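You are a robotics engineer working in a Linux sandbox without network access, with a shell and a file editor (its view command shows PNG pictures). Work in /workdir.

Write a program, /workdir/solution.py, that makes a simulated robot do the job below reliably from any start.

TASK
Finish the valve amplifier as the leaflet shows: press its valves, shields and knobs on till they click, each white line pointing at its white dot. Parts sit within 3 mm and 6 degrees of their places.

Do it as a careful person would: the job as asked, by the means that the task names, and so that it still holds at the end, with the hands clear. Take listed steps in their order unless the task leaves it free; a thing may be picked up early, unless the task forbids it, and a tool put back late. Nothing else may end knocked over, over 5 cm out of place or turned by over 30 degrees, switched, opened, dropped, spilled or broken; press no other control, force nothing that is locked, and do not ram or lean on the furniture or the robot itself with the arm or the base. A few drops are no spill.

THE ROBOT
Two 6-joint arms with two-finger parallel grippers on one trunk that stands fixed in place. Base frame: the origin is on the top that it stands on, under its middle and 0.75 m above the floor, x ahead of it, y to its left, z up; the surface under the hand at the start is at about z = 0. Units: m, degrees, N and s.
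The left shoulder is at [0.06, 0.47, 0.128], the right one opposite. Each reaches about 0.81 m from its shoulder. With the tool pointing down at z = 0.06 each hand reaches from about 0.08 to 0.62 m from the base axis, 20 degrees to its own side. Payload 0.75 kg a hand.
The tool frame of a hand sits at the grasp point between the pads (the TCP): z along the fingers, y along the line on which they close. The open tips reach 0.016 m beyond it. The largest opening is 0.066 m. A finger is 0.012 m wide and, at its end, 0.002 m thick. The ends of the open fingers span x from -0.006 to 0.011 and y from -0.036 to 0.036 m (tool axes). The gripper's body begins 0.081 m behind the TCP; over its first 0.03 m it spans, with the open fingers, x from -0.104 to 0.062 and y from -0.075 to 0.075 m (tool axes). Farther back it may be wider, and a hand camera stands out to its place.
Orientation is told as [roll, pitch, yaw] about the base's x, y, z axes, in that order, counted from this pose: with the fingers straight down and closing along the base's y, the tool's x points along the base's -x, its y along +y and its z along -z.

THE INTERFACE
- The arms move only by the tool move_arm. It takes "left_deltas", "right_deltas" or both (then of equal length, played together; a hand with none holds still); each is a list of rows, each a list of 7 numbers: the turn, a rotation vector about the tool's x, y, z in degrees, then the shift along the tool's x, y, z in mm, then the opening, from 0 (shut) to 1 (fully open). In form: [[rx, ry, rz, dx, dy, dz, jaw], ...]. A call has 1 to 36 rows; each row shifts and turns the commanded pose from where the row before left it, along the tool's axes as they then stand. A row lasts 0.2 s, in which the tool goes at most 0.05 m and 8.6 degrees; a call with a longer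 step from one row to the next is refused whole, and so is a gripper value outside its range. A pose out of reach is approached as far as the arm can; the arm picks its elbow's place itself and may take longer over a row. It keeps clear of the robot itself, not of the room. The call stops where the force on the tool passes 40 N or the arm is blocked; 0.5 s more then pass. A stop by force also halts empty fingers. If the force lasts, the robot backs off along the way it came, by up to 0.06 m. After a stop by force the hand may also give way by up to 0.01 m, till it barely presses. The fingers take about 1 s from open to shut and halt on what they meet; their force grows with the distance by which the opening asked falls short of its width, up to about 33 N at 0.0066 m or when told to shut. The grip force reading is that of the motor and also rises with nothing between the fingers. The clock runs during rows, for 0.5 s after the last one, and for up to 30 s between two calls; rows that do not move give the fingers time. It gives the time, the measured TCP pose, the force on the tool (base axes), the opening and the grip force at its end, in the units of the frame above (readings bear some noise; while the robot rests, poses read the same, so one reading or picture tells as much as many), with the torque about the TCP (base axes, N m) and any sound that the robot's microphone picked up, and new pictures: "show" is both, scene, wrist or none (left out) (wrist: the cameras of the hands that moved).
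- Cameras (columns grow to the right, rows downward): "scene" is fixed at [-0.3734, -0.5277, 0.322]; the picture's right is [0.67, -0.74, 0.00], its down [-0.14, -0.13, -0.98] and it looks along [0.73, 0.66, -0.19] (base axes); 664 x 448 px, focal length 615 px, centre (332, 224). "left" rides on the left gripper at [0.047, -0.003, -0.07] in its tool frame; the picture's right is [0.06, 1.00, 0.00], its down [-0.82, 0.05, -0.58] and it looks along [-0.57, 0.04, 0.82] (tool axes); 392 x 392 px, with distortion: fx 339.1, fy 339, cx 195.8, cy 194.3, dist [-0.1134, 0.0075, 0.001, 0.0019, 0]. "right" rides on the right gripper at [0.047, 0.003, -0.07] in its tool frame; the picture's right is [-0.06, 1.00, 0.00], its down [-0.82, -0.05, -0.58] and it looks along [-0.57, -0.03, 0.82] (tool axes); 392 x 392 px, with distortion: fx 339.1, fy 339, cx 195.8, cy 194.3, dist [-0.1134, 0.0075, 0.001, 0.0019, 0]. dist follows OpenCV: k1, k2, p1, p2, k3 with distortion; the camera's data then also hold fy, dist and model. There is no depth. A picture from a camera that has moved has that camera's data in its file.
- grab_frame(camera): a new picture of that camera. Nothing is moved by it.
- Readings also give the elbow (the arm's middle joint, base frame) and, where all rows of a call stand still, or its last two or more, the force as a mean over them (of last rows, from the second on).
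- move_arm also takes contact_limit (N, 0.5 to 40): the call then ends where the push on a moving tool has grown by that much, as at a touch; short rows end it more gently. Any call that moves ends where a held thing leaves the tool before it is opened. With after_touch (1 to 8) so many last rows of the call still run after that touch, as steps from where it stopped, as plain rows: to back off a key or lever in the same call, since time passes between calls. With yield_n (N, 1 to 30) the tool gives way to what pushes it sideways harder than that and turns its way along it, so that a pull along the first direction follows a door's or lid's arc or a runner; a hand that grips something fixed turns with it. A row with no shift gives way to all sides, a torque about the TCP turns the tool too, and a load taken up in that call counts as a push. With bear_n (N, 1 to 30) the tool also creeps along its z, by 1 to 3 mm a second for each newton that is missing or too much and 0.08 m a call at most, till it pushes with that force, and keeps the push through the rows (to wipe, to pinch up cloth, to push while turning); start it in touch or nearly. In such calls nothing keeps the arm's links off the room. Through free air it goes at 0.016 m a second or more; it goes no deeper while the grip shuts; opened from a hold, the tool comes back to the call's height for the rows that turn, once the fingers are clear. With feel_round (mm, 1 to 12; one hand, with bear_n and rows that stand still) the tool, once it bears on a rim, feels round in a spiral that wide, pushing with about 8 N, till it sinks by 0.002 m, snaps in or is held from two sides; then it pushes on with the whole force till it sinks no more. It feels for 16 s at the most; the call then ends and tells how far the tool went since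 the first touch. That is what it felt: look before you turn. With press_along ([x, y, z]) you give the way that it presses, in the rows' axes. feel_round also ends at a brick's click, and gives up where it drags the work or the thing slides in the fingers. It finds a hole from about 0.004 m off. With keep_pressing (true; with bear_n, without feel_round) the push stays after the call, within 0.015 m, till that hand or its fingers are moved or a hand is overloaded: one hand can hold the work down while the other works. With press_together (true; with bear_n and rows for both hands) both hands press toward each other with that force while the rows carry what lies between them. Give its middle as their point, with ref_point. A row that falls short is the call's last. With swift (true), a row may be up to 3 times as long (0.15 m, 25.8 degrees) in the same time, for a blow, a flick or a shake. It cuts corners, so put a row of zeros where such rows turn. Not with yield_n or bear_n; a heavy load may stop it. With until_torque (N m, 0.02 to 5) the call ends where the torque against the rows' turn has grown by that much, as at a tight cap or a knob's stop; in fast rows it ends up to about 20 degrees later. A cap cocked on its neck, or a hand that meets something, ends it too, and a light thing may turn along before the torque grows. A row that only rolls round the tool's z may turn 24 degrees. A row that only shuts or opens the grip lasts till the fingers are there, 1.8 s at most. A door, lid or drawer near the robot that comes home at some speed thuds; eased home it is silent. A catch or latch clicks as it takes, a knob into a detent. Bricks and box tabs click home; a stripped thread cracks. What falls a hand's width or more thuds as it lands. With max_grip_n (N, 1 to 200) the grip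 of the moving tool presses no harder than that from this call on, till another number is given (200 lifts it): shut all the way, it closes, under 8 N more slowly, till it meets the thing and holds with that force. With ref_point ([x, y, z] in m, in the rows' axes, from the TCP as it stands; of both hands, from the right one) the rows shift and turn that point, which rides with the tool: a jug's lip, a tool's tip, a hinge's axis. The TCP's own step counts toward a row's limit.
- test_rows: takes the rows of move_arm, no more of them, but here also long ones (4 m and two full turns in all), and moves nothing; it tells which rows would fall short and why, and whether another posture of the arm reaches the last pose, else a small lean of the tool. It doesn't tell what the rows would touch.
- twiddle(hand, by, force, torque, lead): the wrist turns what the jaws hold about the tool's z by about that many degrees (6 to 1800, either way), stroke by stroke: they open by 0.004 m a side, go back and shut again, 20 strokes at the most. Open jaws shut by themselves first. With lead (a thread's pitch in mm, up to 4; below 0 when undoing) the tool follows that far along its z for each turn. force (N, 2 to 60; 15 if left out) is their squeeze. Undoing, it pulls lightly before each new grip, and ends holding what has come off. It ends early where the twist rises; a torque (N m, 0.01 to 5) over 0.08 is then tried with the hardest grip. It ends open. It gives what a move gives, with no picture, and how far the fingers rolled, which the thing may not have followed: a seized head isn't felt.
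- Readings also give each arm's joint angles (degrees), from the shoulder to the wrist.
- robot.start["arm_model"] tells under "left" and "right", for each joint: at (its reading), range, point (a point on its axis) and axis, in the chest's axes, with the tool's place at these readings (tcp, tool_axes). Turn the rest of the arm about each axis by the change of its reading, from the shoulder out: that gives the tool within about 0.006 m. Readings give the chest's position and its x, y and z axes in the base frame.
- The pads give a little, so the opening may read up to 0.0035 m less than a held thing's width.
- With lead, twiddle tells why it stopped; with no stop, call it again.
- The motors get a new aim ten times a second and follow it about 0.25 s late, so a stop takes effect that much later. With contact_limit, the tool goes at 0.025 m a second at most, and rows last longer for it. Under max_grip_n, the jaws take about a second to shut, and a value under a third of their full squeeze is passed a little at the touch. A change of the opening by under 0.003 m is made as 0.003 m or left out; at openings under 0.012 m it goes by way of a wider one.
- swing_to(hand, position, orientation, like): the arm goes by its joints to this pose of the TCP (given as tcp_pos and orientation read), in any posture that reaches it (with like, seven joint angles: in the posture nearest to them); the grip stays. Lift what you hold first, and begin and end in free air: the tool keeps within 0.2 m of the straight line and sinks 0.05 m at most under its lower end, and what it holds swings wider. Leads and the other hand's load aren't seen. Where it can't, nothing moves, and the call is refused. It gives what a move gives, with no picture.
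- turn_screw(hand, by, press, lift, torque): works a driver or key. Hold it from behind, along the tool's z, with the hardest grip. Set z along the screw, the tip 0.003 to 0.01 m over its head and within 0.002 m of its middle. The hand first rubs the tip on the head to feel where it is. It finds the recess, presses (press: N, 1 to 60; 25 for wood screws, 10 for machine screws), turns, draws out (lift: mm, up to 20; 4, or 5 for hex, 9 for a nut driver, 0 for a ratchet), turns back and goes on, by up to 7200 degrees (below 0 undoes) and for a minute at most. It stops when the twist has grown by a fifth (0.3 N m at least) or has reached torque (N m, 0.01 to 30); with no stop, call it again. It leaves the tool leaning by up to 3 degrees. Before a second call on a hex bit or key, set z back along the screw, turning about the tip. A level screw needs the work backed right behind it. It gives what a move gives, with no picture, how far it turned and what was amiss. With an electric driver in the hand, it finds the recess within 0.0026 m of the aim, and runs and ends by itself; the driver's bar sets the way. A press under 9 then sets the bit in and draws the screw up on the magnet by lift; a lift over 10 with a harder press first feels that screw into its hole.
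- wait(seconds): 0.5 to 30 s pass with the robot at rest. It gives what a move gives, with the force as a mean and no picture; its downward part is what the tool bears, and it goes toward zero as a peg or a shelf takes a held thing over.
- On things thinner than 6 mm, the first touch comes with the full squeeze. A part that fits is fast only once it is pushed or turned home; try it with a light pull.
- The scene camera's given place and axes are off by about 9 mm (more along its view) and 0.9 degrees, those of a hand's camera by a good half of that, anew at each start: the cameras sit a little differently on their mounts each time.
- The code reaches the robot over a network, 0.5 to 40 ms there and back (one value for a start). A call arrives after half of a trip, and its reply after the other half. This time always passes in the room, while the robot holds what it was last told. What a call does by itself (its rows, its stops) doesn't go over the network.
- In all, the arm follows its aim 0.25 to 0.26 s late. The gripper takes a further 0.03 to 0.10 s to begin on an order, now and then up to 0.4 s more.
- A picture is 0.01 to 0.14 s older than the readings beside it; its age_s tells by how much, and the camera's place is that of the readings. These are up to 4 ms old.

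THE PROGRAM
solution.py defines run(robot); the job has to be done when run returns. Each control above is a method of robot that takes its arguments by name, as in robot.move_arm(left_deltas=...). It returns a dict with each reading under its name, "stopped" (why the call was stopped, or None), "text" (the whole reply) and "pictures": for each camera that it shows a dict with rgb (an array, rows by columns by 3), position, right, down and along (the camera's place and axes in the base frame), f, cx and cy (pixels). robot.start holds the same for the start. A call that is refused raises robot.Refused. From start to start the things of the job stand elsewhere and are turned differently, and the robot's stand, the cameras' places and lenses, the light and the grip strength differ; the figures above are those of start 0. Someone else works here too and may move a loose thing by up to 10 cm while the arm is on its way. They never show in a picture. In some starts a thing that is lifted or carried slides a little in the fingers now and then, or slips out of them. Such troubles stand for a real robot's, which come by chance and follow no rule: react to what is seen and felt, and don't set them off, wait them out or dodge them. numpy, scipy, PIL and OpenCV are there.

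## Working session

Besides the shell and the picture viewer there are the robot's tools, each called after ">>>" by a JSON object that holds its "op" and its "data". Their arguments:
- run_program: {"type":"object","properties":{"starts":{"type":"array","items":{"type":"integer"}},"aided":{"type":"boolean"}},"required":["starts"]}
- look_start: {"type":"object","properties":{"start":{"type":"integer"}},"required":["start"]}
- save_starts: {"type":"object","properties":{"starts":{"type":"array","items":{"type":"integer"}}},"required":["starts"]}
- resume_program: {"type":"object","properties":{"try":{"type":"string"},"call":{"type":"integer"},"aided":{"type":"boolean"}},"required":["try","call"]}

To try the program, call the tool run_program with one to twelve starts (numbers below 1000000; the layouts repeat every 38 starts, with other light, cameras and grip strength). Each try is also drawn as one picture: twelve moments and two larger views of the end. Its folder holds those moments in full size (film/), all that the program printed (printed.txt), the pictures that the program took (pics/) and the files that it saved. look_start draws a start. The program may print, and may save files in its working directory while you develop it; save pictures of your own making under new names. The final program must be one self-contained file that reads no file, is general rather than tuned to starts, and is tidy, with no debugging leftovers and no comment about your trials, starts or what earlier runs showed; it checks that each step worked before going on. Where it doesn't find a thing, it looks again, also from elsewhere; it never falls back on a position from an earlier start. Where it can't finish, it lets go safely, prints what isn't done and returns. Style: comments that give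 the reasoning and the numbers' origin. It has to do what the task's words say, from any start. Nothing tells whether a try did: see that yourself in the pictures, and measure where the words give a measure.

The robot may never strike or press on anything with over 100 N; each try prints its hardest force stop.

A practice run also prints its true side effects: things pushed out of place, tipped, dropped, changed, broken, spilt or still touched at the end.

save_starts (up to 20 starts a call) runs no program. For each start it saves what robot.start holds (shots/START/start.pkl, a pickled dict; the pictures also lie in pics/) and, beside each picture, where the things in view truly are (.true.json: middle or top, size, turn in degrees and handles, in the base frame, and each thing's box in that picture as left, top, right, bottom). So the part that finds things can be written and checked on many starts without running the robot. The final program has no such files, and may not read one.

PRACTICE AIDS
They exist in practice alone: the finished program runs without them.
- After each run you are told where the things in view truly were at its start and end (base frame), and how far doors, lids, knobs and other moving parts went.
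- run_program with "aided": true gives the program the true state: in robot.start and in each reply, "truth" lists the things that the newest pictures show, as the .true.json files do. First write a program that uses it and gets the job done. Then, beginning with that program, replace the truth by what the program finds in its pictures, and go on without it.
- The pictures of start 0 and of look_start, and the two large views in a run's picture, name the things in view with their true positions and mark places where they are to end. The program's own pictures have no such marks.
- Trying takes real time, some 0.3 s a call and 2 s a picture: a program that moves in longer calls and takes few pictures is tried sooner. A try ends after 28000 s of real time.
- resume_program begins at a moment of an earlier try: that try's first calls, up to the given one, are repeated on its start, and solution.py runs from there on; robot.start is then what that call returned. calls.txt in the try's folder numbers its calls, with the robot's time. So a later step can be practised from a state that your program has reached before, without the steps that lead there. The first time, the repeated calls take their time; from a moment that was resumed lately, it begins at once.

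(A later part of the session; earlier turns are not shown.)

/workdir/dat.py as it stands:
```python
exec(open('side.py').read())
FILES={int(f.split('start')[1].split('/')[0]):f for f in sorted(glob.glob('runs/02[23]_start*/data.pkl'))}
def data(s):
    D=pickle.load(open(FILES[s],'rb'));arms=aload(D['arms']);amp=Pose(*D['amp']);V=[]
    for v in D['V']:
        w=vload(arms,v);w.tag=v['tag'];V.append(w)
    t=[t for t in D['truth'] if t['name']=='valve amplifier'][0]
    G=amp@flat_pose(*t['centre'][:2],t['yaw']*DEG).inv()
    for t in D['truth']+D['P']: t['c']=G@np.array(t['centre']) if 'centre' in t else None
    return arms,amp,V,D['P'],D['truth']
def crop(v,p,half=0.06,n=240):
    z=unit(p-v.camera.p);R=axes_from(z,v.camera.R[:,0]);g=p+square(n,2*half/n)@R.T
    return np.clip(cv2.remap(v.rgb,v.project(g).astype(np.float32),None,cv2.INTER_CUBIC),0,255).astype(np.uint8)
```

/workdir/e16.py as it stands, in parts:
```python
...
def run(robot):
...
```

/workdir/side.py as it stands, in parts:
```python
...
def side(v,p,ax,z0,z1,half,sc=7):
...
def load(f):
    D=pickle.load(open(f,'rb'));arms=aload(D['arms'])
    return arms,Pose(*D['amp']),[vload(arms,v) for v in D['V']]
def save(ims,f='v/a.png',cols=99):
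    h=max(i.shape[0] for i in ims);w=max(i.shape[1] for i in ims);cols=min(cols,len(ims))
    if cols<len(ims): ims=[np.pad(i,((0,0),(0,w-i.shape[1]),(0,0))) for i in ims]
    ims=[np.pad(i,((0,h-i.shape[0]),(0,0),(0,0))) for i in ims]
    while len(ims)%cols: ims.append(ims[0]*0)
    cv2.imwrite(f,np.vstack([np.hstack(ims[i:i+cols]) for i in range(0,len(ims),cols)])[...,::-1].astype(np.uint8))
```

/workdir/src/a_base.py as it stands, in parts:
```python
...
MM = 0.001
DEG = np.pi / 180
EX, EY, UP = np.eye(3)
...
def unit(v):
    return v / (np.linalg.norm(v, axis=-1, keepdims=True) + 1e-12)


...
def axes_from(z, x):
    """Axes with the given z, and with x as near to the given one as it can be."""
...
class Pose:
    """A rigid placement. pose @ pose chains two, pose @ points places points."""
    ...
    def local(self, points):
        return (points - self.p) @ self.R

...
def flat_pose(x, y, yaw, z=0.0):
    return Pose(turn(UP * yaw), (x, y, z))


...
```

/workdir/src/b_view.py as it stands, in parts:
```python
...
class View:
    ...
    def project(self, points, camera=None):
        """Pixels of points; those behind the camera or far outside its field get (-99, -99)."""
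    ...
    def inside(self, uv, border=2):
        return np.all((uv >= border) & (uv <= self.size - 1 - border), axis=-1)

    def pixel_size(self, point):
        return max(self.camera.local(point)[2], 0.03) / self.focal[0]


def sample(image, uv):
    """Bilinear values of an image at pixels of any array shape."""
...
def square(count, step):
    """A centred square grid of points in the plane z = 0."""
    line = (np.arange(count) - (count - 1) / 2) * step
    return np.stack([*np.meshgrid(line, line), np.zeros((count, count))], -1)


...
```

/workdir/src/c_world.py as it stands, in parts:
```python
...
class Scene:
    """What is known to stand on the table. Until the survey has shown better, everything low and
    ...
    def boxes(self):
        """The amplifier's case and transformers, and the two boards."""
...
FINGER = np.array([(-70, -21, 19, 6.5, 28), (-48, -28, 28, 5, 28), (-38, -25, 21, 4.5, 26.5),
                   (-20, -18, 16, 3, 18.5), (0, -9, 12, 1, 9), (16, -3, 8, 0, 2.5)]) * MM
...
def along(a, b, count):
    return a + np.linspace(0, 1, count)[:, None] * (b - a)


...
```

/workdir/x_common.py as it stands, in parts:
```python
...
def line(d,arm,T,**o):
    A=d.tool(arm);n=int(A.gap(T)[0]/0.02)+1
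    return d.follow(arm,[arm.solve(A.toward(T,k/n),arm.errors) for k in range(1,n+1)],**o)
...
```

View /workdir/v/a.png

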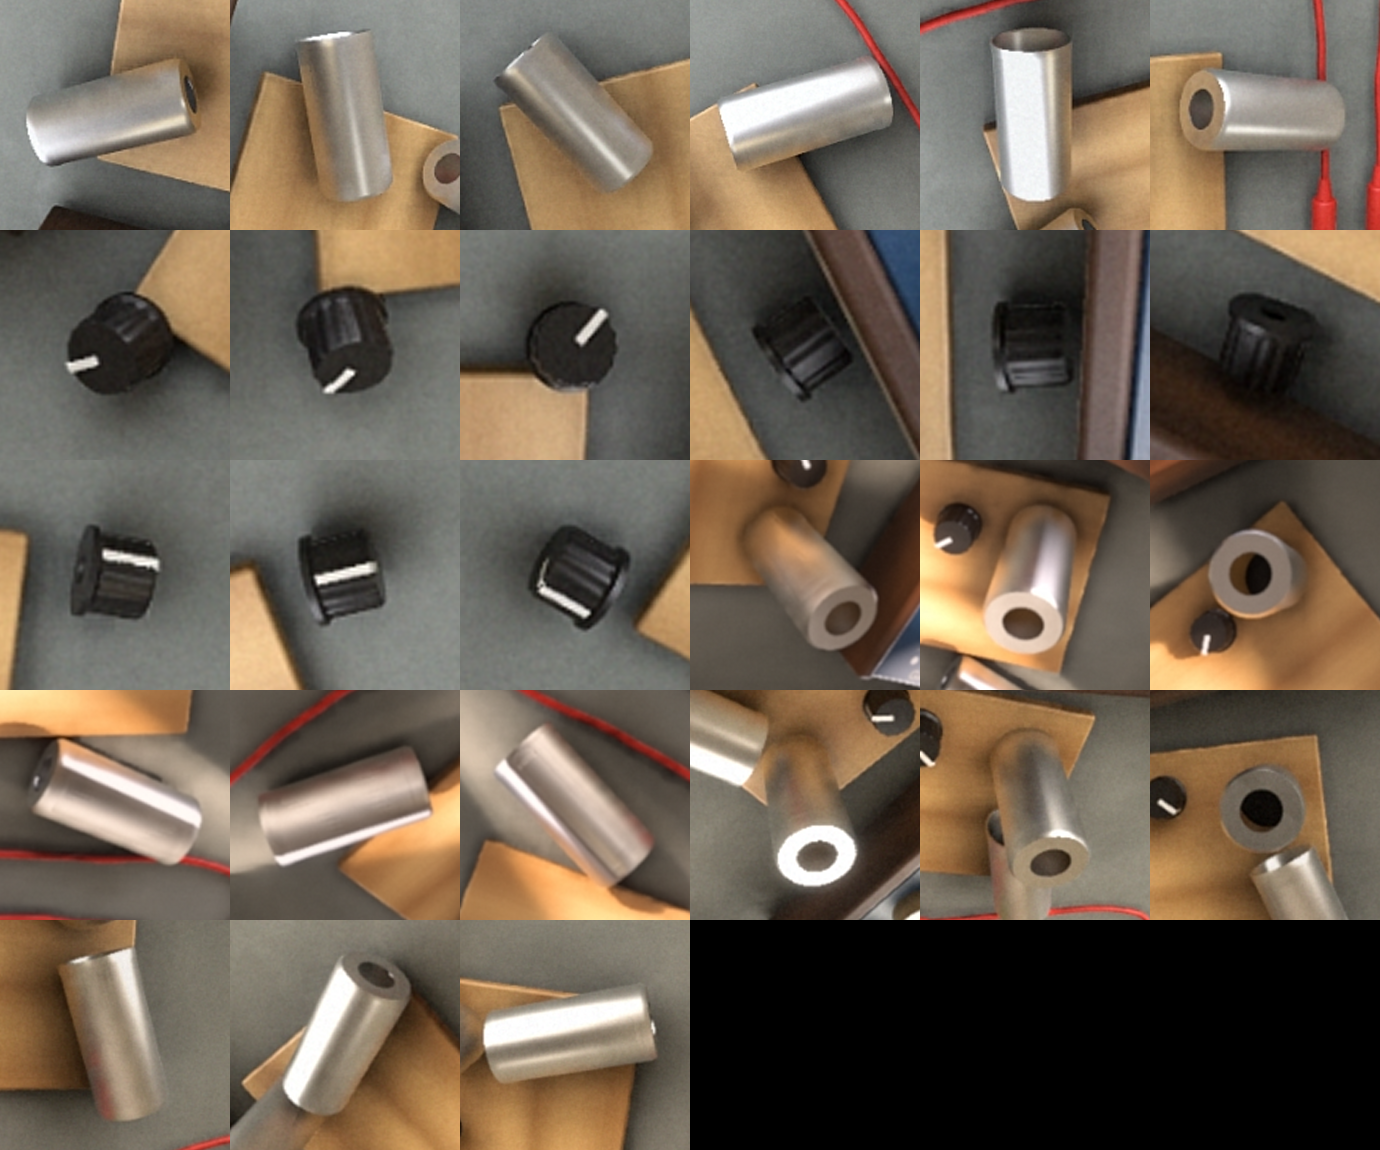

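```bash
cd /workdir && cat > src/d_find.py <<'E'


# --------------------------------------------------------------------------- finding things by their outlines

FLAT_SIZE, FLAT_FOCAL = 432, 340.0


def ramp(x, low, high):
    return np.clip((x - low) / (high - low), 0, 1)


class Evidence:
    """What a view says of outlines, in a picture without distortion. Four channels: two for the edges
    (their direction at twice its angle, their strength relative to the surroundings, so that light and
    shade count alike), the tint (1 red, -1 black) and the depth of whatever known thing bars the sight."""

    def __init__(self, view, screens):
        self.view, self.camera = view, view.camera
        rays = square(FLAT_SIZE, 1 / FLAT_FOCAL) + UP
        uv = view.project(rays, Pose())
        self.picture = np.log(np.maximum(cv2.remap(view.rgb, uv.astype(np.float32), None, cv2.INTER_CUBIC), 0) + 12)
        smooth = cv2.GaussianBlur(self.picture, (0, 0), 0.7)
        gx, gy = (cv2.Scharr(smooth, -1, *order, scale=1 / 32) for order in ((1, 0), (0, 1)))
        power = (gx * gx + gy * gy).mean(-1)
        scale = 0.5 * power + cv2.GaussianBlur(power, (0, 0), 3) + 0.015 ** 2
        edges = np.dstack([(gx * gx - gy * gy).mean(-1), 2 * (gx * gy).mean(-1)]) / scale[..., None]

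        depth = np.full((FLAT_SIZE // 2,) * 2, 9.0)
        for screen in screens:
            depth = np.minimum(depth, screen.depth(self.camera.p, rays[::2, ::2] @ self.camera.R.T))
        depth = cv2.resize(depth, (FLAT_SIZE,) * 2, interpolation=cv2.INTER_NEAREST) * view.inside(uv, 3)
        for sign in (1, -1):
            corners = np.array([[(x, sign * (view.width / 2 + y), z) for x in (least, most) for y in (inner, outer)]
                                for z, least, most, inner, outer in FINGER[2:]])
            for piece in zip(corners, corners[1:]):
                hull = cv2.convexHull(self.pixels(view.tool @ np.vstack(piece)).astype(np.int32))
                cv2.fillConvexPoly(depth, hull, 0)
                cv2.polylines(depth, [hull], True, 0, 8)

        red = ramp(smooth[..., 0] - smooth[..., 1], 0.55, 0.9)
        light = smooth.max(-1)
        black = ramp(np.percentile(light[depth > 0], 70) - light, 0.3, 0.8)
        self.maps = np.dstack([edges, red - black * (1 - red), depth]).astype(np.float32)

    def pixels(self, points):
        P = self.camera.local(points)
        return P[..., :2] / np.maximum(P[..., 2:], 1e-3) * FLAT_FOCAL + (FLAT_SIZE - 1) / 2

    def shows(self, points):
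        uv, depth = self.pixels(points), self.camera.local(points)[..., 2]
        return (np.abs(uv - FLAT_SIZE / 2).max(-1) < FLAT_SIZE / 2) & (sample(self.maps, uv)[..., 3] > np.abs(depth))

    def blurred(self, pixels):
        """The maps with edges widened, for poses that are still some pixels off."""
        if pixels < 0.5:
            return self.maps
        maps = cv2.GaussianBlur(self.maps, (0, 0), pixels)
        edges = maps[..., :2] * np.hypot(1, pixels / 1.1)
        maps[..., :2] = edges / np.maximum(np.hypot(edges[..., :1], edges[..., 1:]), 1)
        maps[..., 3] = self.maps[..., 3]
        return maps


def pieces(corners, length=4.5):
    """Cuts a line through corners (mm) into pieces of about a length."""
    corners = np.asarray(corners, float)
    runs = [along(a, b, 2 + int(np.linalg.norm(b - a) / length)) for a, b in zip(corners, corners[1:])]
    return np.vstack([np.stack([run[:-1], run[1:]], 1) for run in runs])


def ring(x, y, z, radius):
    angles = np.linspace(0, 2 * np.pi, 1 + 2 * max(4, int(0.7 * radius)))
    return pieces(np.c_[x + radius * np.cos(angles), y + radius * np.sin(angles), z + 0 * angles], 99)


class Shape:
    """An outline that can be laid over pictures. Its pose is a middle and a direction: for the things that
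    lie flat on the table that of their x axis."""

    tint, free = 0, np.array([1, 1, 0])

    def __init__(self, lines):
        self.lines = lines * MM
        self.lever = np.linalg.norm(self.lines, axis=-1).mean()
        # For each 5 degrees of the eye's elevation: which pieces show an edge, and which the tint.
        self.weights = np.stack([np.ones((37, len(lines))), np.zeros((37, len(lines)))]).astype(np.float32)

    def frames(self, directions, to_eye):
        up = np.broadcast_to(UP, directions.shape)
        return np.stack([directions, np.cross(up, directions), up], -1)

    def score(self, evidence, maps, middles, directions, stride=1):
        """For each pose: the length of outline, in pixels, that a view bears out less what it would by
        chance, and the length that it can see."""
        camera = evidence.camera
        to_eye = unit(camera.p - middles)
        frames = self.frames(directions, to_eye)
        elevation = np.round(np.arcsin(np.sum(frames[..., 2] * to_eye, -1).clip(-1, 1)) / (5 * DEG)).astype(int) + 18
        placed = np.concatenate([camera.R.T @ frames, camera.local(middles)[..., None]], -1).astype(np.float32)
        ends = []
        for end in np.moveaxis(self.lines[::stride], 1, 0):
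            x, y, z = placed.transpose(1, 0, 2) @ np.c_[end, np.ones(len(end))].T.astype(np.float32)
            z = np.maximum(z, 1e-3)
            ends.append((x / z * FLAT_FOCAL, y / z * FLAT_FOCAL))
        (u0, v0), (u1, v1) = ends
        du, dv, middle = u1 - u0, v1 - v0, (FLAT_SIZE - 1) / 2
        seen = cv2.remap(maps, (u0 + u1) / 2 + middle, (v0 + v1) / 2 + middle, cv2.INTER_LINEAR)
        length = np.sqrt(du * du + dv * dv) + 1e-6
        visible = length * (seen[..., 3] > z - 5 * MM)
        edge = (seen[..., 0] * (dv * dv - du * du) - 2 * seen[..., 1] * du * dv) / (length * length)
        edge_weight, tint_weight = self.weights[:, elevation, ::stride] * visible
        gain = edge_weight * (np.maximum(edge, -0.2) - 0.3)
        if self.tint:
            gain += tint_weight * (np.maximum(seen[..., 2] * self.tint, 0) - 0.5)
        return gain.sum(1), (edge_weight + tint_weight).sum(1)


class Turned(Shape):
    """A solid of revolution, made of frusta (height, radius, height, radius) in mm from its foot. Its
    direction is that of its axis."""

    free = np.ones(3)

    def __init__(self, length, frusta, sides, rims, tinted=None, tint=0):
        flanks = [pieces([(0, sign * r0, h0), (0, sign * r1, h1)]) for h0, r0, h1, r1 in sides for sign in (1, -1)]
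        edges = np.vstack(flanks + [ring(0, 0, *rim) for rim in rims])
        band = np.vstack([ring(0, 0, *rim) for rim in tinted]) if tint else edges[:0]
        lines = np.vstack([edges, band[band[:, :, 0].mean(1) > 0.4 * band[..., 0].max(initial=0)]])
        super().__init__(lines - UP * length / 2)
        self.length, self.tint = length * MM, tint
        is_edge = np.arange(len(lines)) < len(edges)
        is_flank = np.arange(len(lines)) < len(np.vstack(flanks))
        slope = unit(lines[:, 1] - lines[:, 0])[:, 1]
        for k, elevation in enumerate(np.arange(-90, 91, 5) * DEG):
            sight = np.array([np.cos(elevation), 0, np.sin(elevation)])
            x, y, z = np.moveaxis(lines[:, :1] + np.arange(1, length)[:, None] * sight, -1, 0)
            hidden = np.any([(z > h0 + 0.1) & (z < h1 - 0.1) & (np.hypot(x, y) < np.interp(z, (h0, h1), (r0, r1)) - 0.4)
                             for h0, r0, h1, r1 in frusta], axis=(0, 2))
            # A cone's flank is its outline only when seen from the side.
            hidden |= is_flank & (np.abs(slope * sight[2]) > 0.3)
            self.weights[:, k] = ~hidden * is_edge, ~hidden * ~is_edge

    def frames(self, directions, to_eye):
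        across = unit(np.cross(directions, to_eye))
        return np.stack([np.cross(across, directions), across, directions], -1)


def total_score(shape, evidences, maps, middles, directions, stride=1):
    gain, seen = np.zeros((2, len(middles)))
    for evidence, picture in zip(evidences, maps):
        near = np.abs(evidence.pixels(middles) - FLAT_SIZE / 2).max(1) < FLAT_SIZE * (0.5 + 4 * shape.lever)
        near = np.flatnonzero(near)
        for chunk in np.array_split(near, len(near) // 1000 + 1) if len(near) else []:
            more = shape.score(evidence, picture, middles[chunk], directions[chunk], stride)
            gain[chunk] += more[0]
            seen[chunk] += more[1]
    return gain, seen


def distinct(gain, middles, directions, lever, apart, count):
    """The indices of the best poses that are not the same pose over again."""
    keys, kept = np.c_[middles, directions * lever], []
    left = np.argsort(-gain)[:200 * count]
    while len(left) and len(kept) < count:
        kept.append(left[0])
        left = left[np.linalg.norm(keys[left] - keys[left[0]], axis=1) > apart]
    return kept


def fit(shape, evidences, middles, directions, doubt, rng, count=300):
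    """Climbs from rough poses, each within `doubt` of the truth if it is the right one, by random steps on
    ever sharper edges, and drops the poorer ones on the way. Gives (gain, seen, middle, direction), best first."""
    while True:
        maps = [e.blurred(0.55 * doubt / e.view.pixel_size(middles.mean(0))) for e in evidences]
        stride = 3 if doubt > 3 * MM else 2 if doubt > 1.5 * MM else 1
        gain, seen = total_score(shape, evidences, maps, middles, directions, stride)
        kept = distinct(gain, middles, directions, shape.lever, 1.5 * doubt + 2 * MM, count)
        middles, directions, each = middles[kept], directions[kept], np.arange(len(kept))
        if doubt < 0.2 * MM:
            return list(zip(gain[kept], seen[kept], middles, directions))
        tries = int(np.clip(1500 / len(kept), 16, 150))
        for size in doubt * np.array([0.6, 0.45, 0.3]):
            steps = rng.normal(0, size, (2, len(kept), tries, 3)) * shape.free
            steps[:, :, 0] = 0
            moved, turned = middles[:, None] + steps[0], unit(directions[:, None] + steps[1] / shape.lever)
            gain, _ = total_score(shape, evidences, maps, moved.reshape(-1, 3), turned.reshape(-1, 3), stride)
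            best = gain.reshape(len(kept), tries).argmax(1)
            middles, directions = moved[each, best], turned[each, best]
        doubt, count = doubt / 2, max(count // 2, min(count, 12))


def valve_shape(length, tint):
    cap = length - 16
    frusta = [(0, 4, 13, 4), (13, 15, 31, 15), (31, 6, cap, 6), (cap, 12, cap + 5, 12), (cap + 5, 12, length - 3, 3)]
    return Turned(length, frusta, [frusta[1], frusta[3], frusta[4]],
                  [(13, 15), (31, 15), (38, 11), (cap - 5, 11), (cap, 12)], [(18, 15), (26, 15)], tint)


SHORT_SHAPE, TALL_SHAPE = valve_shape(69, 1), valve_shape(95, -1)
SHIELD_SHAPE = Turned(76, [(0, 18.5, 76, 18.5)], [(0, 18.5, 76, 18.5)], [(0, 18.5), (76, 18.5), (76, 9)])
KNOB_SHAPE = Turned(18, [(0, 11, 3, 11), (3, 10, 18, 10)], [(0, 11, 3, 11), (3, 10, 18, 10)], [(0, 11), (18, 10)],
                    [(6, 10), (13, 10)], -1)
E
cat >> dat.py <<'E'
SH={'short valve':SHORT_SHAPE,'tall valve':TALL_SHAPE,'valve shield':SHIELD_SHAPE,'pointer knob':KNOB_SHAPE}
def overlay(v,sh,p,a,half,n=240):
    im=crop(v,p,half,n);R=axes_from(unit(p-v.camera.p),v.camera.R[:,0]);eye=unit(v.camera.p-p);F=sh.frames(a[None],eye[None])[0]
    k=int(round(np.arcsin(np.clip(F[:,2]@eye,-1,1))/(5*DEG)))+18;L=sh.lines@F.T+p;Q=(L-v.camera.p)@R;uv=Q[...,:2]/Q[...,2:]*np.linalg.norm(p-v.camera.p)/(2*half/n)+(n-1)/2
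    for w,l in zip(sh.weights[0,k],uv):
        if w: cv2.circle(im,tuple((l.mean(0)*16).astype(int)),14,(0,255,0),-1,cv2.LINE_AA,4)
    return im
E
cat > t2.py <<'E'
exec(open('dat.py').read())
rng=np.random.default_rng(0);out={}
for s in FILES:
    arms,amp,V,P,T=data(s);sc=Scene(arms.values());sc.amp=amp
    for t in T:
        if t['name']=='valve board': vb=flat_pose(*t['c'][:2],t['yaw']*DEG)
    t0=time.time();E=[Evidence(v,sc.boxes()) for v in V if v.tag!='mate' and v.tag!='far' and v.tag!='cal'];t1=time.time()
    for i,t in enumerate(P):
        sh=SH[t['name']];ev=[e for e in E if e.shows(t['c']) and e.view.pixel_size(t['c'])<1.1*MM]
        az=np.arange(72)*5*DEG;tl=t['tilt']*DEG
        A=np.c_[np.sin(tl)*np.cos(az),np.sin(tl)*np.sin(az),np.cos(tl)+0*az];A=np.vstack([A,A*[1,1,-1]]) if t['tilt']>60 else A
        r=fit(sh,ev,np.tile(t['c'],(len(A),1)),A,3*MM,rng,count=20)
        g,n,p,a=r[0];out[s,i]=(p,a)
        print(s,t['name'][:8],len(ev),'%.0f %.2f'%(g,g/n),'2nd %.0f'%(r[1][0] if len(r)>1 else 0),((p-t['c'])/MM).round(1),t['tilt'],round(np.arccos(a[2])/DEG,1))
    print('time',t1-t0,time.time()-t1)
    if s>=int(sys.argv[1]): break
pickle.dump(out,open('fits.pkl','wb'))
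E
sed -i '1s/^/import sys\n/' t2.py; python3 t2.py 2
```

```text
1 short va 11 538 0.14 2nd 319 [-2.   0.5  0.5] 92 89.1
1 short va 12 668 0.14 2nd 505 [-0.9  1.3  0.2] 92 90.6
1 tall val 18 1456 0.18 2nd 0 [-1.   0.5  0.5] 0 0.6
1 tall val 13 688 0.13 2nd 603 [-1.   0.1  2.1] 34 33.4
1 valve sh 20 1698 0.27 2nd 1587 [ 0.   0.9 -1.5] 102 102.3
1 valve sh 24 2417 0.29 2nd 2119 [ 1.1  0.2 -0.9] 90 91.0
1 pointer  26 2254 0.36 2nd 0 [ 0.5 -0.2 -0.9] 0 6.1
1 pointer  19 935 0.24 2nd 875 [ 0.4 -0.5  0.4] 88 89.3
1 pointer  24 1637 0.29 2nd 0 [-0.4  0.7 -0.6] 0 4.2
time 4.501201152801514 8.308295011520386
23 short va 14 866 0.13 2nd 0 [-1.2 -1.3  0.3] 0 2.7
23 short va 13 752 0.13 2nd 0 [-0.8 -0.9 -2.2] 0 3.0
23 tall val 21 -194 -0.02 2nd -522 [-3.   0.9  0.4] 91 87.5
23 tall val 18 568 0.08 2nd 83 [ 0.3 -0.6 -0.4] 91 90.0
23 valve sh 25 1661 0.19 2nd 1486 [ 2.3 -0.5 -1.1] 90 90.1
23 valve sh 28 4019 0.37 2nd 3958 [ 3.9 -0.4 -1.6] 90 91.3
23 pointer  27 2242 0.34 2nd 0 [ 2.  -2.1 -1.4] 0 6.5
23 pointer  25 1577 0.27 2nd 0 [ 2.1 -0.9 -1. ] 0 5.7
23 pointer  28 2125 0.32 2nd 0 [ 2.1 -1.1 -1.6] 0 5.6
time 5.397315502166748 9.541635036468506
```

```bash
cd /workdir && sed -i 's/    if s>=int(sys.argv\[1\]): break//' t2.py && python3 t2.py > o2.txt; awk '$0!~/time/' o2.txt | sort -k2,3 -s | awk '{print}' | cut -c1-75 | grep -v pointer | paste - - | head -42
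cat > t3.py <<'E'
exec(open('dat.py').read())
F=pickle.load(open('fits.pkl','rb'));acc={}
for s in FILES:
    arms,amp,V,P,T=data(s);sc=Scene(arms.values());sc.amp=amp
    for v in V:
        if not isinstance(v.tag,int): continue
        e=Evidence(v,sc.boxes());t=P[v.tag];sh=SH[t['name']];p,a=F[s,v.tag]
        if np.linalg.norm(p-t['c'])>4*MM or (t['name'][0]=='p' and t['tilt']<5 and 0): continue
        if t['tilt']==0: a=UP
        eye=unit(v.camera.p-p);R=sh.frames(a[None],eye[None])[0];el=np.arcsin(a@eye);L=sh.length/MM
        hs=np.arange(-4,L+4,0.25);rs=np.arange(0.25,21,0.25);H,Rr=np.meshgrid(hs,rs)
        def ev(P0,P1):
            u0,u1=e.pixels((P0-UP*L/2)*MM@R.T+p),e.pixels((P1-UP*L/2)*MM@R.T+p);m=sample(e.maps,(u0+u1)/2);d=unit(u1-u0)
            return (m[...,0]*(d[...,1]**2-d[...,0]**2)-2*m[...,1]*d[...,0]*d[...,1])*(m[...,3]>0.1)
        A=acc.setdefault(t['name'],np.zeros((3,2)+H.shape))
        if abs(el)<50*DEG:
            for sg in(1,-1): A[0,0]+=ev(np.dstack([0*H,sg*Rr,H-.5]),np.dstack([0*H,sg*Rr,H+.5]));A[0,1]+=1
        for psi in np.arange(-170,180,20)*DEG:
            k=1 if abs(psi)<np.pi/2 else 2
            if k==2 and abs(el)<15*DEG: continue
            A[k,0]+=ev(np.dstack([Rr*np.cos(psi-.1),Rr*np.sin(psi-.1),H]),np.dstack([Rr*np.cos(psi+.1),Rr*np.sin(psi+.1),H]));A[k,1]+=1
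ims=[]
for n,A in acc.items():
    L=SH[n].length/MM;row=[]
    for k in range(3):
        m=A[k,0]/A[k,1];im=cv2.applyColorMap(np.clip(m/m.max()*255,0,255).astype(np.uint8),cv2.COLORMAP_INFERNO)[::-1,:,::-1];im=cv2.resize(im,None,fx=2,fy=2)
        for h in range(0,int(L)+1,10): cv2.putText(im,str(h),(int((h+4)*8)-6,len(im)-8),0,.35,(0,255,0));cv2.line(im,(int((h+4)*8),len(im)),(int((h+4)*8),len(im)-5),(0,255,0))
        for r in range(5,21,5): cv2.line(im,(0,len(im)-r*8),(6,len(im)-r*8),(0,255,0))
        row.append(im)
        hs=np.arange(-4,L+4,0.25);rs=np.arange(0.25,21,0.25)
        pk=np.argwhere((m==cv2.dilate(m,np.ones((13,13))))&(m>0.3*m.max()));print(n,k,[(float(hs[j]),float(rs[i]),round(float(m[i,j]),2)) for i,j in sorted(pk.tolist(),key=lambda x:x[1]) if rs[i]>2.5])
    ims.append(np.vstack(row))
w=max(ims[0].shape[1]+ims[2].shape[1],ims[1].shape[1]+ims[3].shape[1]);pad=lambda i:np.pad(i,((0,0),(0,w-i.shape[1]),(0,0)))
save([np.vstack([pad(np.hstack([ims[0],ims[2]])),pad(np.hstack([ims[1],ims[3]]))])])
E
python3 t3.py
```

```text
1 short va 11 538 0.14 2nd 319 [-2.   0.5  0.5] 92 89.1	1 short va 12 668 0.14 2nd 505 [-0.9  1.3  0.2] 92 90.6
23 short va 14 866 0.13 2nd 0 [-1.2 -1.3  0.3] 0 2.7	23 short va 13 752 0.13 2nd 0 [-0.8 -0.9 -2.2] 0 3.0
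0 short va 17 400 0.06 2nd 185 [-2.  -0.9 -0.2] 92 91.1	0 short va 20 923 0.11 2nd 0 [-0.9  0.1 -1.7] 0 0.6
12 short va 21 1549 0.18 2nd 0 [ 0.7  0.2 -2. ] 0 2.4	12 short va 17 992 0.15 2nd 696 [ 0.4  0.2 -1.1] 29 27.6
14 short va 20 163 0.02 2nd 4 [-0.5  0.4  0.8] 92 86.8	14 short va 19 329 0.05 2nd -338 [-0.5  1.3  1.2] 92 86.9
18 short va 12 215 0.05 2nd 114 [ 1.6  0.3 -1.1] 92 92.3	18 short va 12 356 0.09 2nd -372 [ 0.4  0.1 -0.6] 92 88.7
19 short va 10 554 0.15 2nd 548 [1.5 0.4 1.1] 92 85.3	19 short va 17 996 0.14 2nd 0 [ 0.7 -0.7 -2. ] 0 1.3
2 short va 11 404 0.10 2nd -368 [1.9 0.1 0.8] 92 90.3	2 short va 15 831 0.13 2nd 825 [ 0.9  2.8 -1. ] 105 109.1
20 short va 21 894 0.10 2nd 0 [-0.9 -0.4 -0.3] 0 3.2	20 short va 17 243 0.04 2nd -1211 [-1.6  0.3  0.3] 47 45.5
27 short va 12 272 0.06 2nd 153 [ 1.1 -0.8  0.2] 91 87.6	27 short va 13 377 0.09 2nd 59 [-0.8  0.3 -0.4] 92 91.7
5 short va 12 496 0.11 2nd 403 [0.5 0.7 0.2] 92 90.8	5 short va 15 295 0.05 2nd 150 [-0.1  0.2  0.4] 92 91.8
7 short va 20 189 0.03 2nd -876 [-3.  -0.4 -1.3] 92 90.4	7 short va 19 329 0.05 2nd -89 [-1.6  0.9 -0.6] 92 92.0
9 short va 15 441 0.08 2nd -668 [-1.  -0.9 -0.3] 92 87.2	9 short va 15 1060 0.16 2nd 0 [-1.1  0.8 -2.6] 0 0.9
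1 tall val 18 1456 0.18 2nd 0 [-1.   0.5  0.5] 0 0.6	1 tall val 13 688 0.13 2nd 603 [-1.   0.1  2.1] 34 33.4
23 tall val 21 -194 -0.02 2nd -522 [-3.   0.9  0.4] 91 87.5	23 tall val 18 568 0.08 2nd 83 [ 0.3 -0.6 -0.4] 91 90.0
0 tall val 13 220 0.05 2nd -80 [-3.7  2.  -1.6] 91 94.3	0 tall val 18 1520 0.20 2nd 0 [-0.7  0.8  0.8] 0 0.7
12 tall val 19 -81 -0.01 2nd -253 [ 3.7 -0.8 -2.7] 91 91.5	12 tall val 26 2043 0.18 2nd 0 [1.2 0.3 0.5] 0 0.5
14 tall val 24 1742 0.16 2nd 0 [0.  0.6 0.9] 0 1.1	14 tall val 21 1734 0.19 2nd 0 [-0.3  0.3  1. ] 0 0.3
18 tall val 15 182 0.03 2nd -345 [ 1.6  2.7 -1.3] 91 92.2	18 tall val 15 313 0.05 2nd 151 [ 0.7  0.3 -0.1] 48 43.6
19 tall val 21 1259 0.14 2nd 0 [-0.1 -0.1  1.9] 0 2.0	19 tall val 14 94 0.02 2nd -154 [ 1.3 -1.7 -0.8] 90 93.1
2 tall val 8 9 0.00 2nd -57 [ 1.  -3.8  2.5] 91 88.0	2 tall val 12 -161 -0.10 2nd -185 [ 5.7 -9.7 -0.7] 91 101.9
20 tall val 27 1962 0.16 2nd 0 [-1.1  0.3  0.6] 0 0.6	20 tall val 15 119 0.02 2nd -3 [-0.7 -2.7 -7.3] 91 81.5
27 tall val 16 301 0.06 2nd -465 [ 1.3  1.1 -0.9] 91 89.8	27 tall val 7 -61 -0.03 2nd -69 [-2.4  1.9 -2.6] 91 89.5
5 tall val 16 -103 -0.02 2nd -182 [-0.2  1.3  0.4] 91 85.5	5 tall val 12 256 0.06 2nd -278 [-1.5 -0.7 -1. ] 91 92.5
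7 tall val 24 1646 0.16 2nd 0 [-1.7  0.9 -0.1] 0 0.6	7 tall val 14 131 0.03 2nd 99 [-1.1  2.6 -1.5] 91 97.5
9 tall val 17 10 0.00 2nd -5 [-0.4  2.5 -1.7] 90 88.3	9 tall val 18 1468 0.19 2nd 0 [-0.9  1.3  0.8] 0 0.6
1 valve sh 20 1698 0.27 2nd 1587 [ 0.   0.9 -1.5] 102 102.3	1 valve sh 24 2417 0.29 2nd 2119 [ 1.1  0.2 -0.9] 90 91.0
23 valve sh 25 1661 0.19 2nd 1486 [ 2.3 -0.5 -1.1] 90 90.1	23 valve sh 28 4019 0.37 2nd 3958 [ 3.9 -0.4 -1.6] 90 91.3
0 valve sh 27 2368 0.27 2nd 2241 [ 3.3  0.4 -1.6] 90 90.8	0 valve sh 20 2625 0.42 2nd 2541 [ 3.   1.3 -1.5] 90 90.4
12 valve sh 28 3162 0.31 2nd 2891 [ 0.7  0.1 -1.2] 90 90.5	12 valve sh 25 2902 0.33 2nd 2847 [ 1.3  0.4 -0.9] 90 90.7
14 valve sh 20 2441 0.31 2nd 0 [ 0.7  0.2 -2. ] 0 0.3	14 valve sh 8 926 0.47 2nd 911 [ 0.8 -0.3 -1.9] 90 91.4
18 valve sh 24 2935 0.31 2nd 0 [ 0.6  0.6 -1.1] 0 0.2	18 valve sh 25 3044 0.37 2nd 2769 [ 0.4  1.  -0.5] 91 91.0
19 valve sh 26 4126 0.48 2nd 3649 [ 0.1  0.2 -0.4] 89 89.7	19 valve sh 27 3028 0.34 2nd 2719 [ 0.2  0.2 -0.5] 89 89.7
2 valve sh 22 2739 0.32 2nd 0 [-1.4  0.  -1.7] 0 0.4	2 valve sh 26 3432 0.40 2nd 3193 [-2.2  0.3 -2. ] 90 90.4
20 valve sh 23 2637 0.39 2nd 2489 [ 1.1 -0.  -1.5] 91 91.5	20 valve sh 32 3603 0.34 2nd 3541 [ 1.2 -0.5 -1.6] 90 90.2
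27 valve sh 29 3845 0.40 2nd 3665 [ 0.7  0.  -0.8] 90 90.7	27 valve sh 25 3238 0.40 2nd 3080 [ 1.  -0.  -1.2] 102 102.3
5 valve sh 19 1866 0.29 2nd 1652 [ 0.7 -0.5 -0.3] 89 90.3	5 valve sh 20 2299 0.35 2nd 2028 [ 0.9  0.  -0.5] 81 80.6
7 valve sh 15 1696 0.35 2nd 1548 [ 1.   1.5 -0.1] 90 91.4	7 valve sh 16 1427 0.26 2nd 1242 [ 1.5  1.2 -0.2] 90 89.9
9 valve sh 22 3160 0.39 2nd 0 [-0.4  0.1 -1.2] 0 0.4	9 valve sh 20 2145 0.32 2nd 2130 [-0.1  0.8 -0.3] 90 91.5
tall valve 0 [(3.75, 9.75, 0.33), (6.0, 9.75, 0.34), (6.25, 4.75, 0.31), (17.5, 14.5, 0.81), (23.75, 14.5, 0.73), (28.25, 14.75, 0.71), (37.25, 14.5, 0.26), (40.25, 12.5, 0.35), (47.5, 5.5, 0.39), (47.5, 14.5, 0.43), (52.0, 14.75, 0.43), (53.25, 8.0, 0.38), (56.0, 5.25, 0.32), (56.75, 7.75, 0.36), (57.25, 14.5, 0.41), (60.5, 8.75, 0.34), (62.0, 14.5, 0.38), (65.25, 14.5, 0.34), (67.75, 12.25, 0.3), (80.0, 12.25, 0.33), (82.25, 11.75, 0.33)]
tall valve 1 [(-0.25, 8.75, 0.25), (11.5, 14.25, 0.5), (31.75, 15.0, 0.38), (32.5, 8.25, 0.27), (40.25, 12.5, 0.64), (41.0, 7.25, 0.34), (71.25, 11.75, 0.34), (73.75, 11.0, 0.39), (77.0, 13.0, 0.29), (78.5, 11.0, 0.27), (84.0, 13.0, 0.29), (92.25, 3.25, 0.35)]
tall valve 2 [(40.0, 12.75, 0.3), (85.25, 12.25, 0.42), (93.25, 3.5, 0.33)]
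valve shield 0 [(7.25, 5.75, 0.29), (9.5, 18.0, 0.81), (10.25, 13.5, 0.39), (14.25, 13.5, 0.4), (15.25, 18.0, 0.85), (17.5, 5.75, 0.41), (18.0, 13.0, 0.4), (19.0, 10.0, 0.35), (20.5, 13.25, 0.4), (22.5, 5.5, 0.41), (23.0, 18.0, 0.87), (25.75, 13.75, 0.37), (28.25, 18.0, 0.88), (30.75, 9.5, 0.35), (31.0, 18.0, 0.89), (31.75, 5.25, 0.39), (33.75, 13.0, 0.39), (36.0, 4.75, 0.38), (38.75, 18.0, 0.87), (40.25, 12.5, 0.39), (41.75, 5.0, 0.38), (42.5, 18.0, 0.89), (47.0, 18.0, 0.88), (47.5, 5.0, 0.37), (51.0, 5.75, 0.37), (52.0, 12.5, 0.38), (53.75, 5.75, 0.37), (54.5, 18.0, 0.87), (56.0, 12.75, 0.38), (58.0, 18.0, 0.85), (65.0, 5.75, 0.3)]
valve shield 1 [(0.0, 18.25, 0.7), (76.0, 16.5, 0.73), (77.75, 9.0, 0.43)]
valve shield 2 [(0.5, 18.0, 0.25), (68.5, 18.25, 0.22), (75.25, 17.75, 0.42), (76.0, 8.75, 0.55)]
pointer knob 0 [(1.5, 11.75, 0.71), (7.0, 6.25, 0.35), (8.5, 10.25, 0.8), (15.5, 10.5, 0.86)]
pointer knob 1 [(0.25, 11.75, 0.72), (17.75, 9.5, 0.24), (21.75, 11.25, 0.25)]
pointer knob 2 [(1.0, 12.25, 0.41), (17.25, 10.25, 0.71)]
short valve 0 [(5.5, 9.75, 0.48), (6.0, 3.5, 0.44), (19.5, 14.75, 0.8), (34.25, 13.5, 0.25), (40.75, 17.5, 0.27), (42.0, 13.5, 0.32), (47.75, 18.25, 0.25), (48.25, 13.0, 0.25), (56.5, 11.5, 0.4)]
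short valve 1 [(13.5, 14.25, 0.48), (30.25, 14.5, 0.43), (37.5, 11.75, 0.45), (38.75, 3.5, 0.23), (39.25, 7.75, 0.28), (47.25, 3.5, 0.18), (49.5, 10.75, 0.31), (53.25, 12.25, 0.22), (61.0, 12.5, 0.27), (68.5, 3.0, 0.31)]
short valve 2 [(28.75, 15.5, 0.14), (58.0, 12.75, 0.31), (58.75, 2.75, 0.1), (61.5, 12.0, 0.32), (70.0, 11.0, 0.11), (70.75, 3.0, 0.23)]
```

View /workdir/v/a.png

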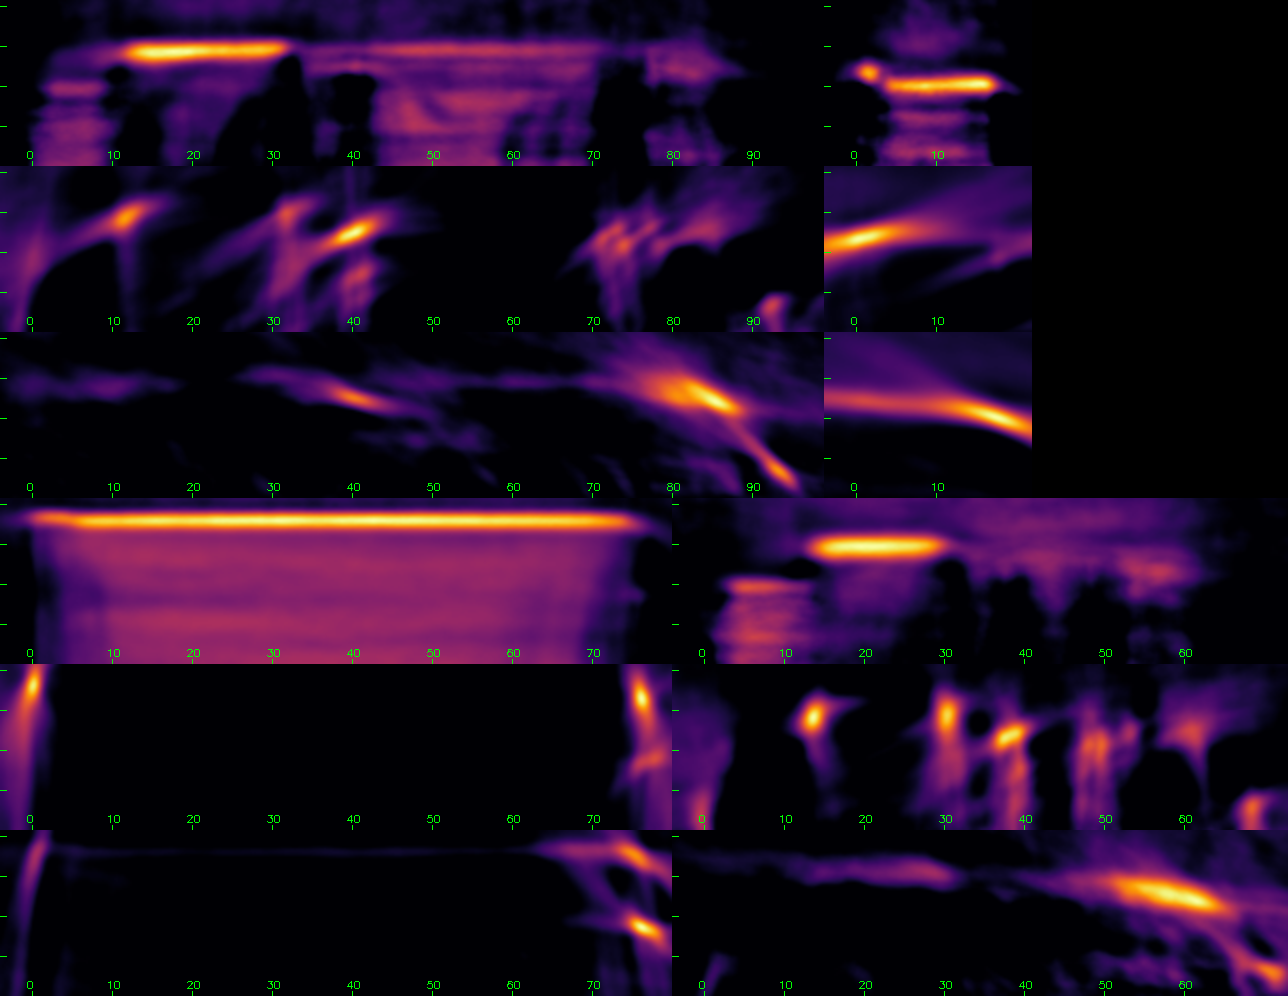

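```bash
cd /workdir && python3 - <<'E'
exec(open('dat.py').read())
F=pickle.load(open('fits.pkl','rb'));C={'short valve':[],'tall valve':[],'pointer knob':[],'valve shield':[]}
for s in (1,5,18,27,0,14,23):
    arms,amp,V,P,T=data(s)
    for v in V:
        if not isinstance(v.tag,int): continue
        t=P[v.tag];p,a=F[s,v.tag];el=abs(a@unit(v.camera.p-p))
        if t['tilt']>80: C[t['name']].append((el+np.linalg.norm(v.camera.p-p)*2,v,p-a*SH[t['name']].length/2,a))
ims=[]
for n,k in(('tall valve',3),('short valve',3)):
    for c in sorted(C[n],key=lambda c:c[0])[:k]: ims.append(side(c[1],c[2],c[3],-3,98,18,7))
save(ims)
E
```

```text
(no output)
```

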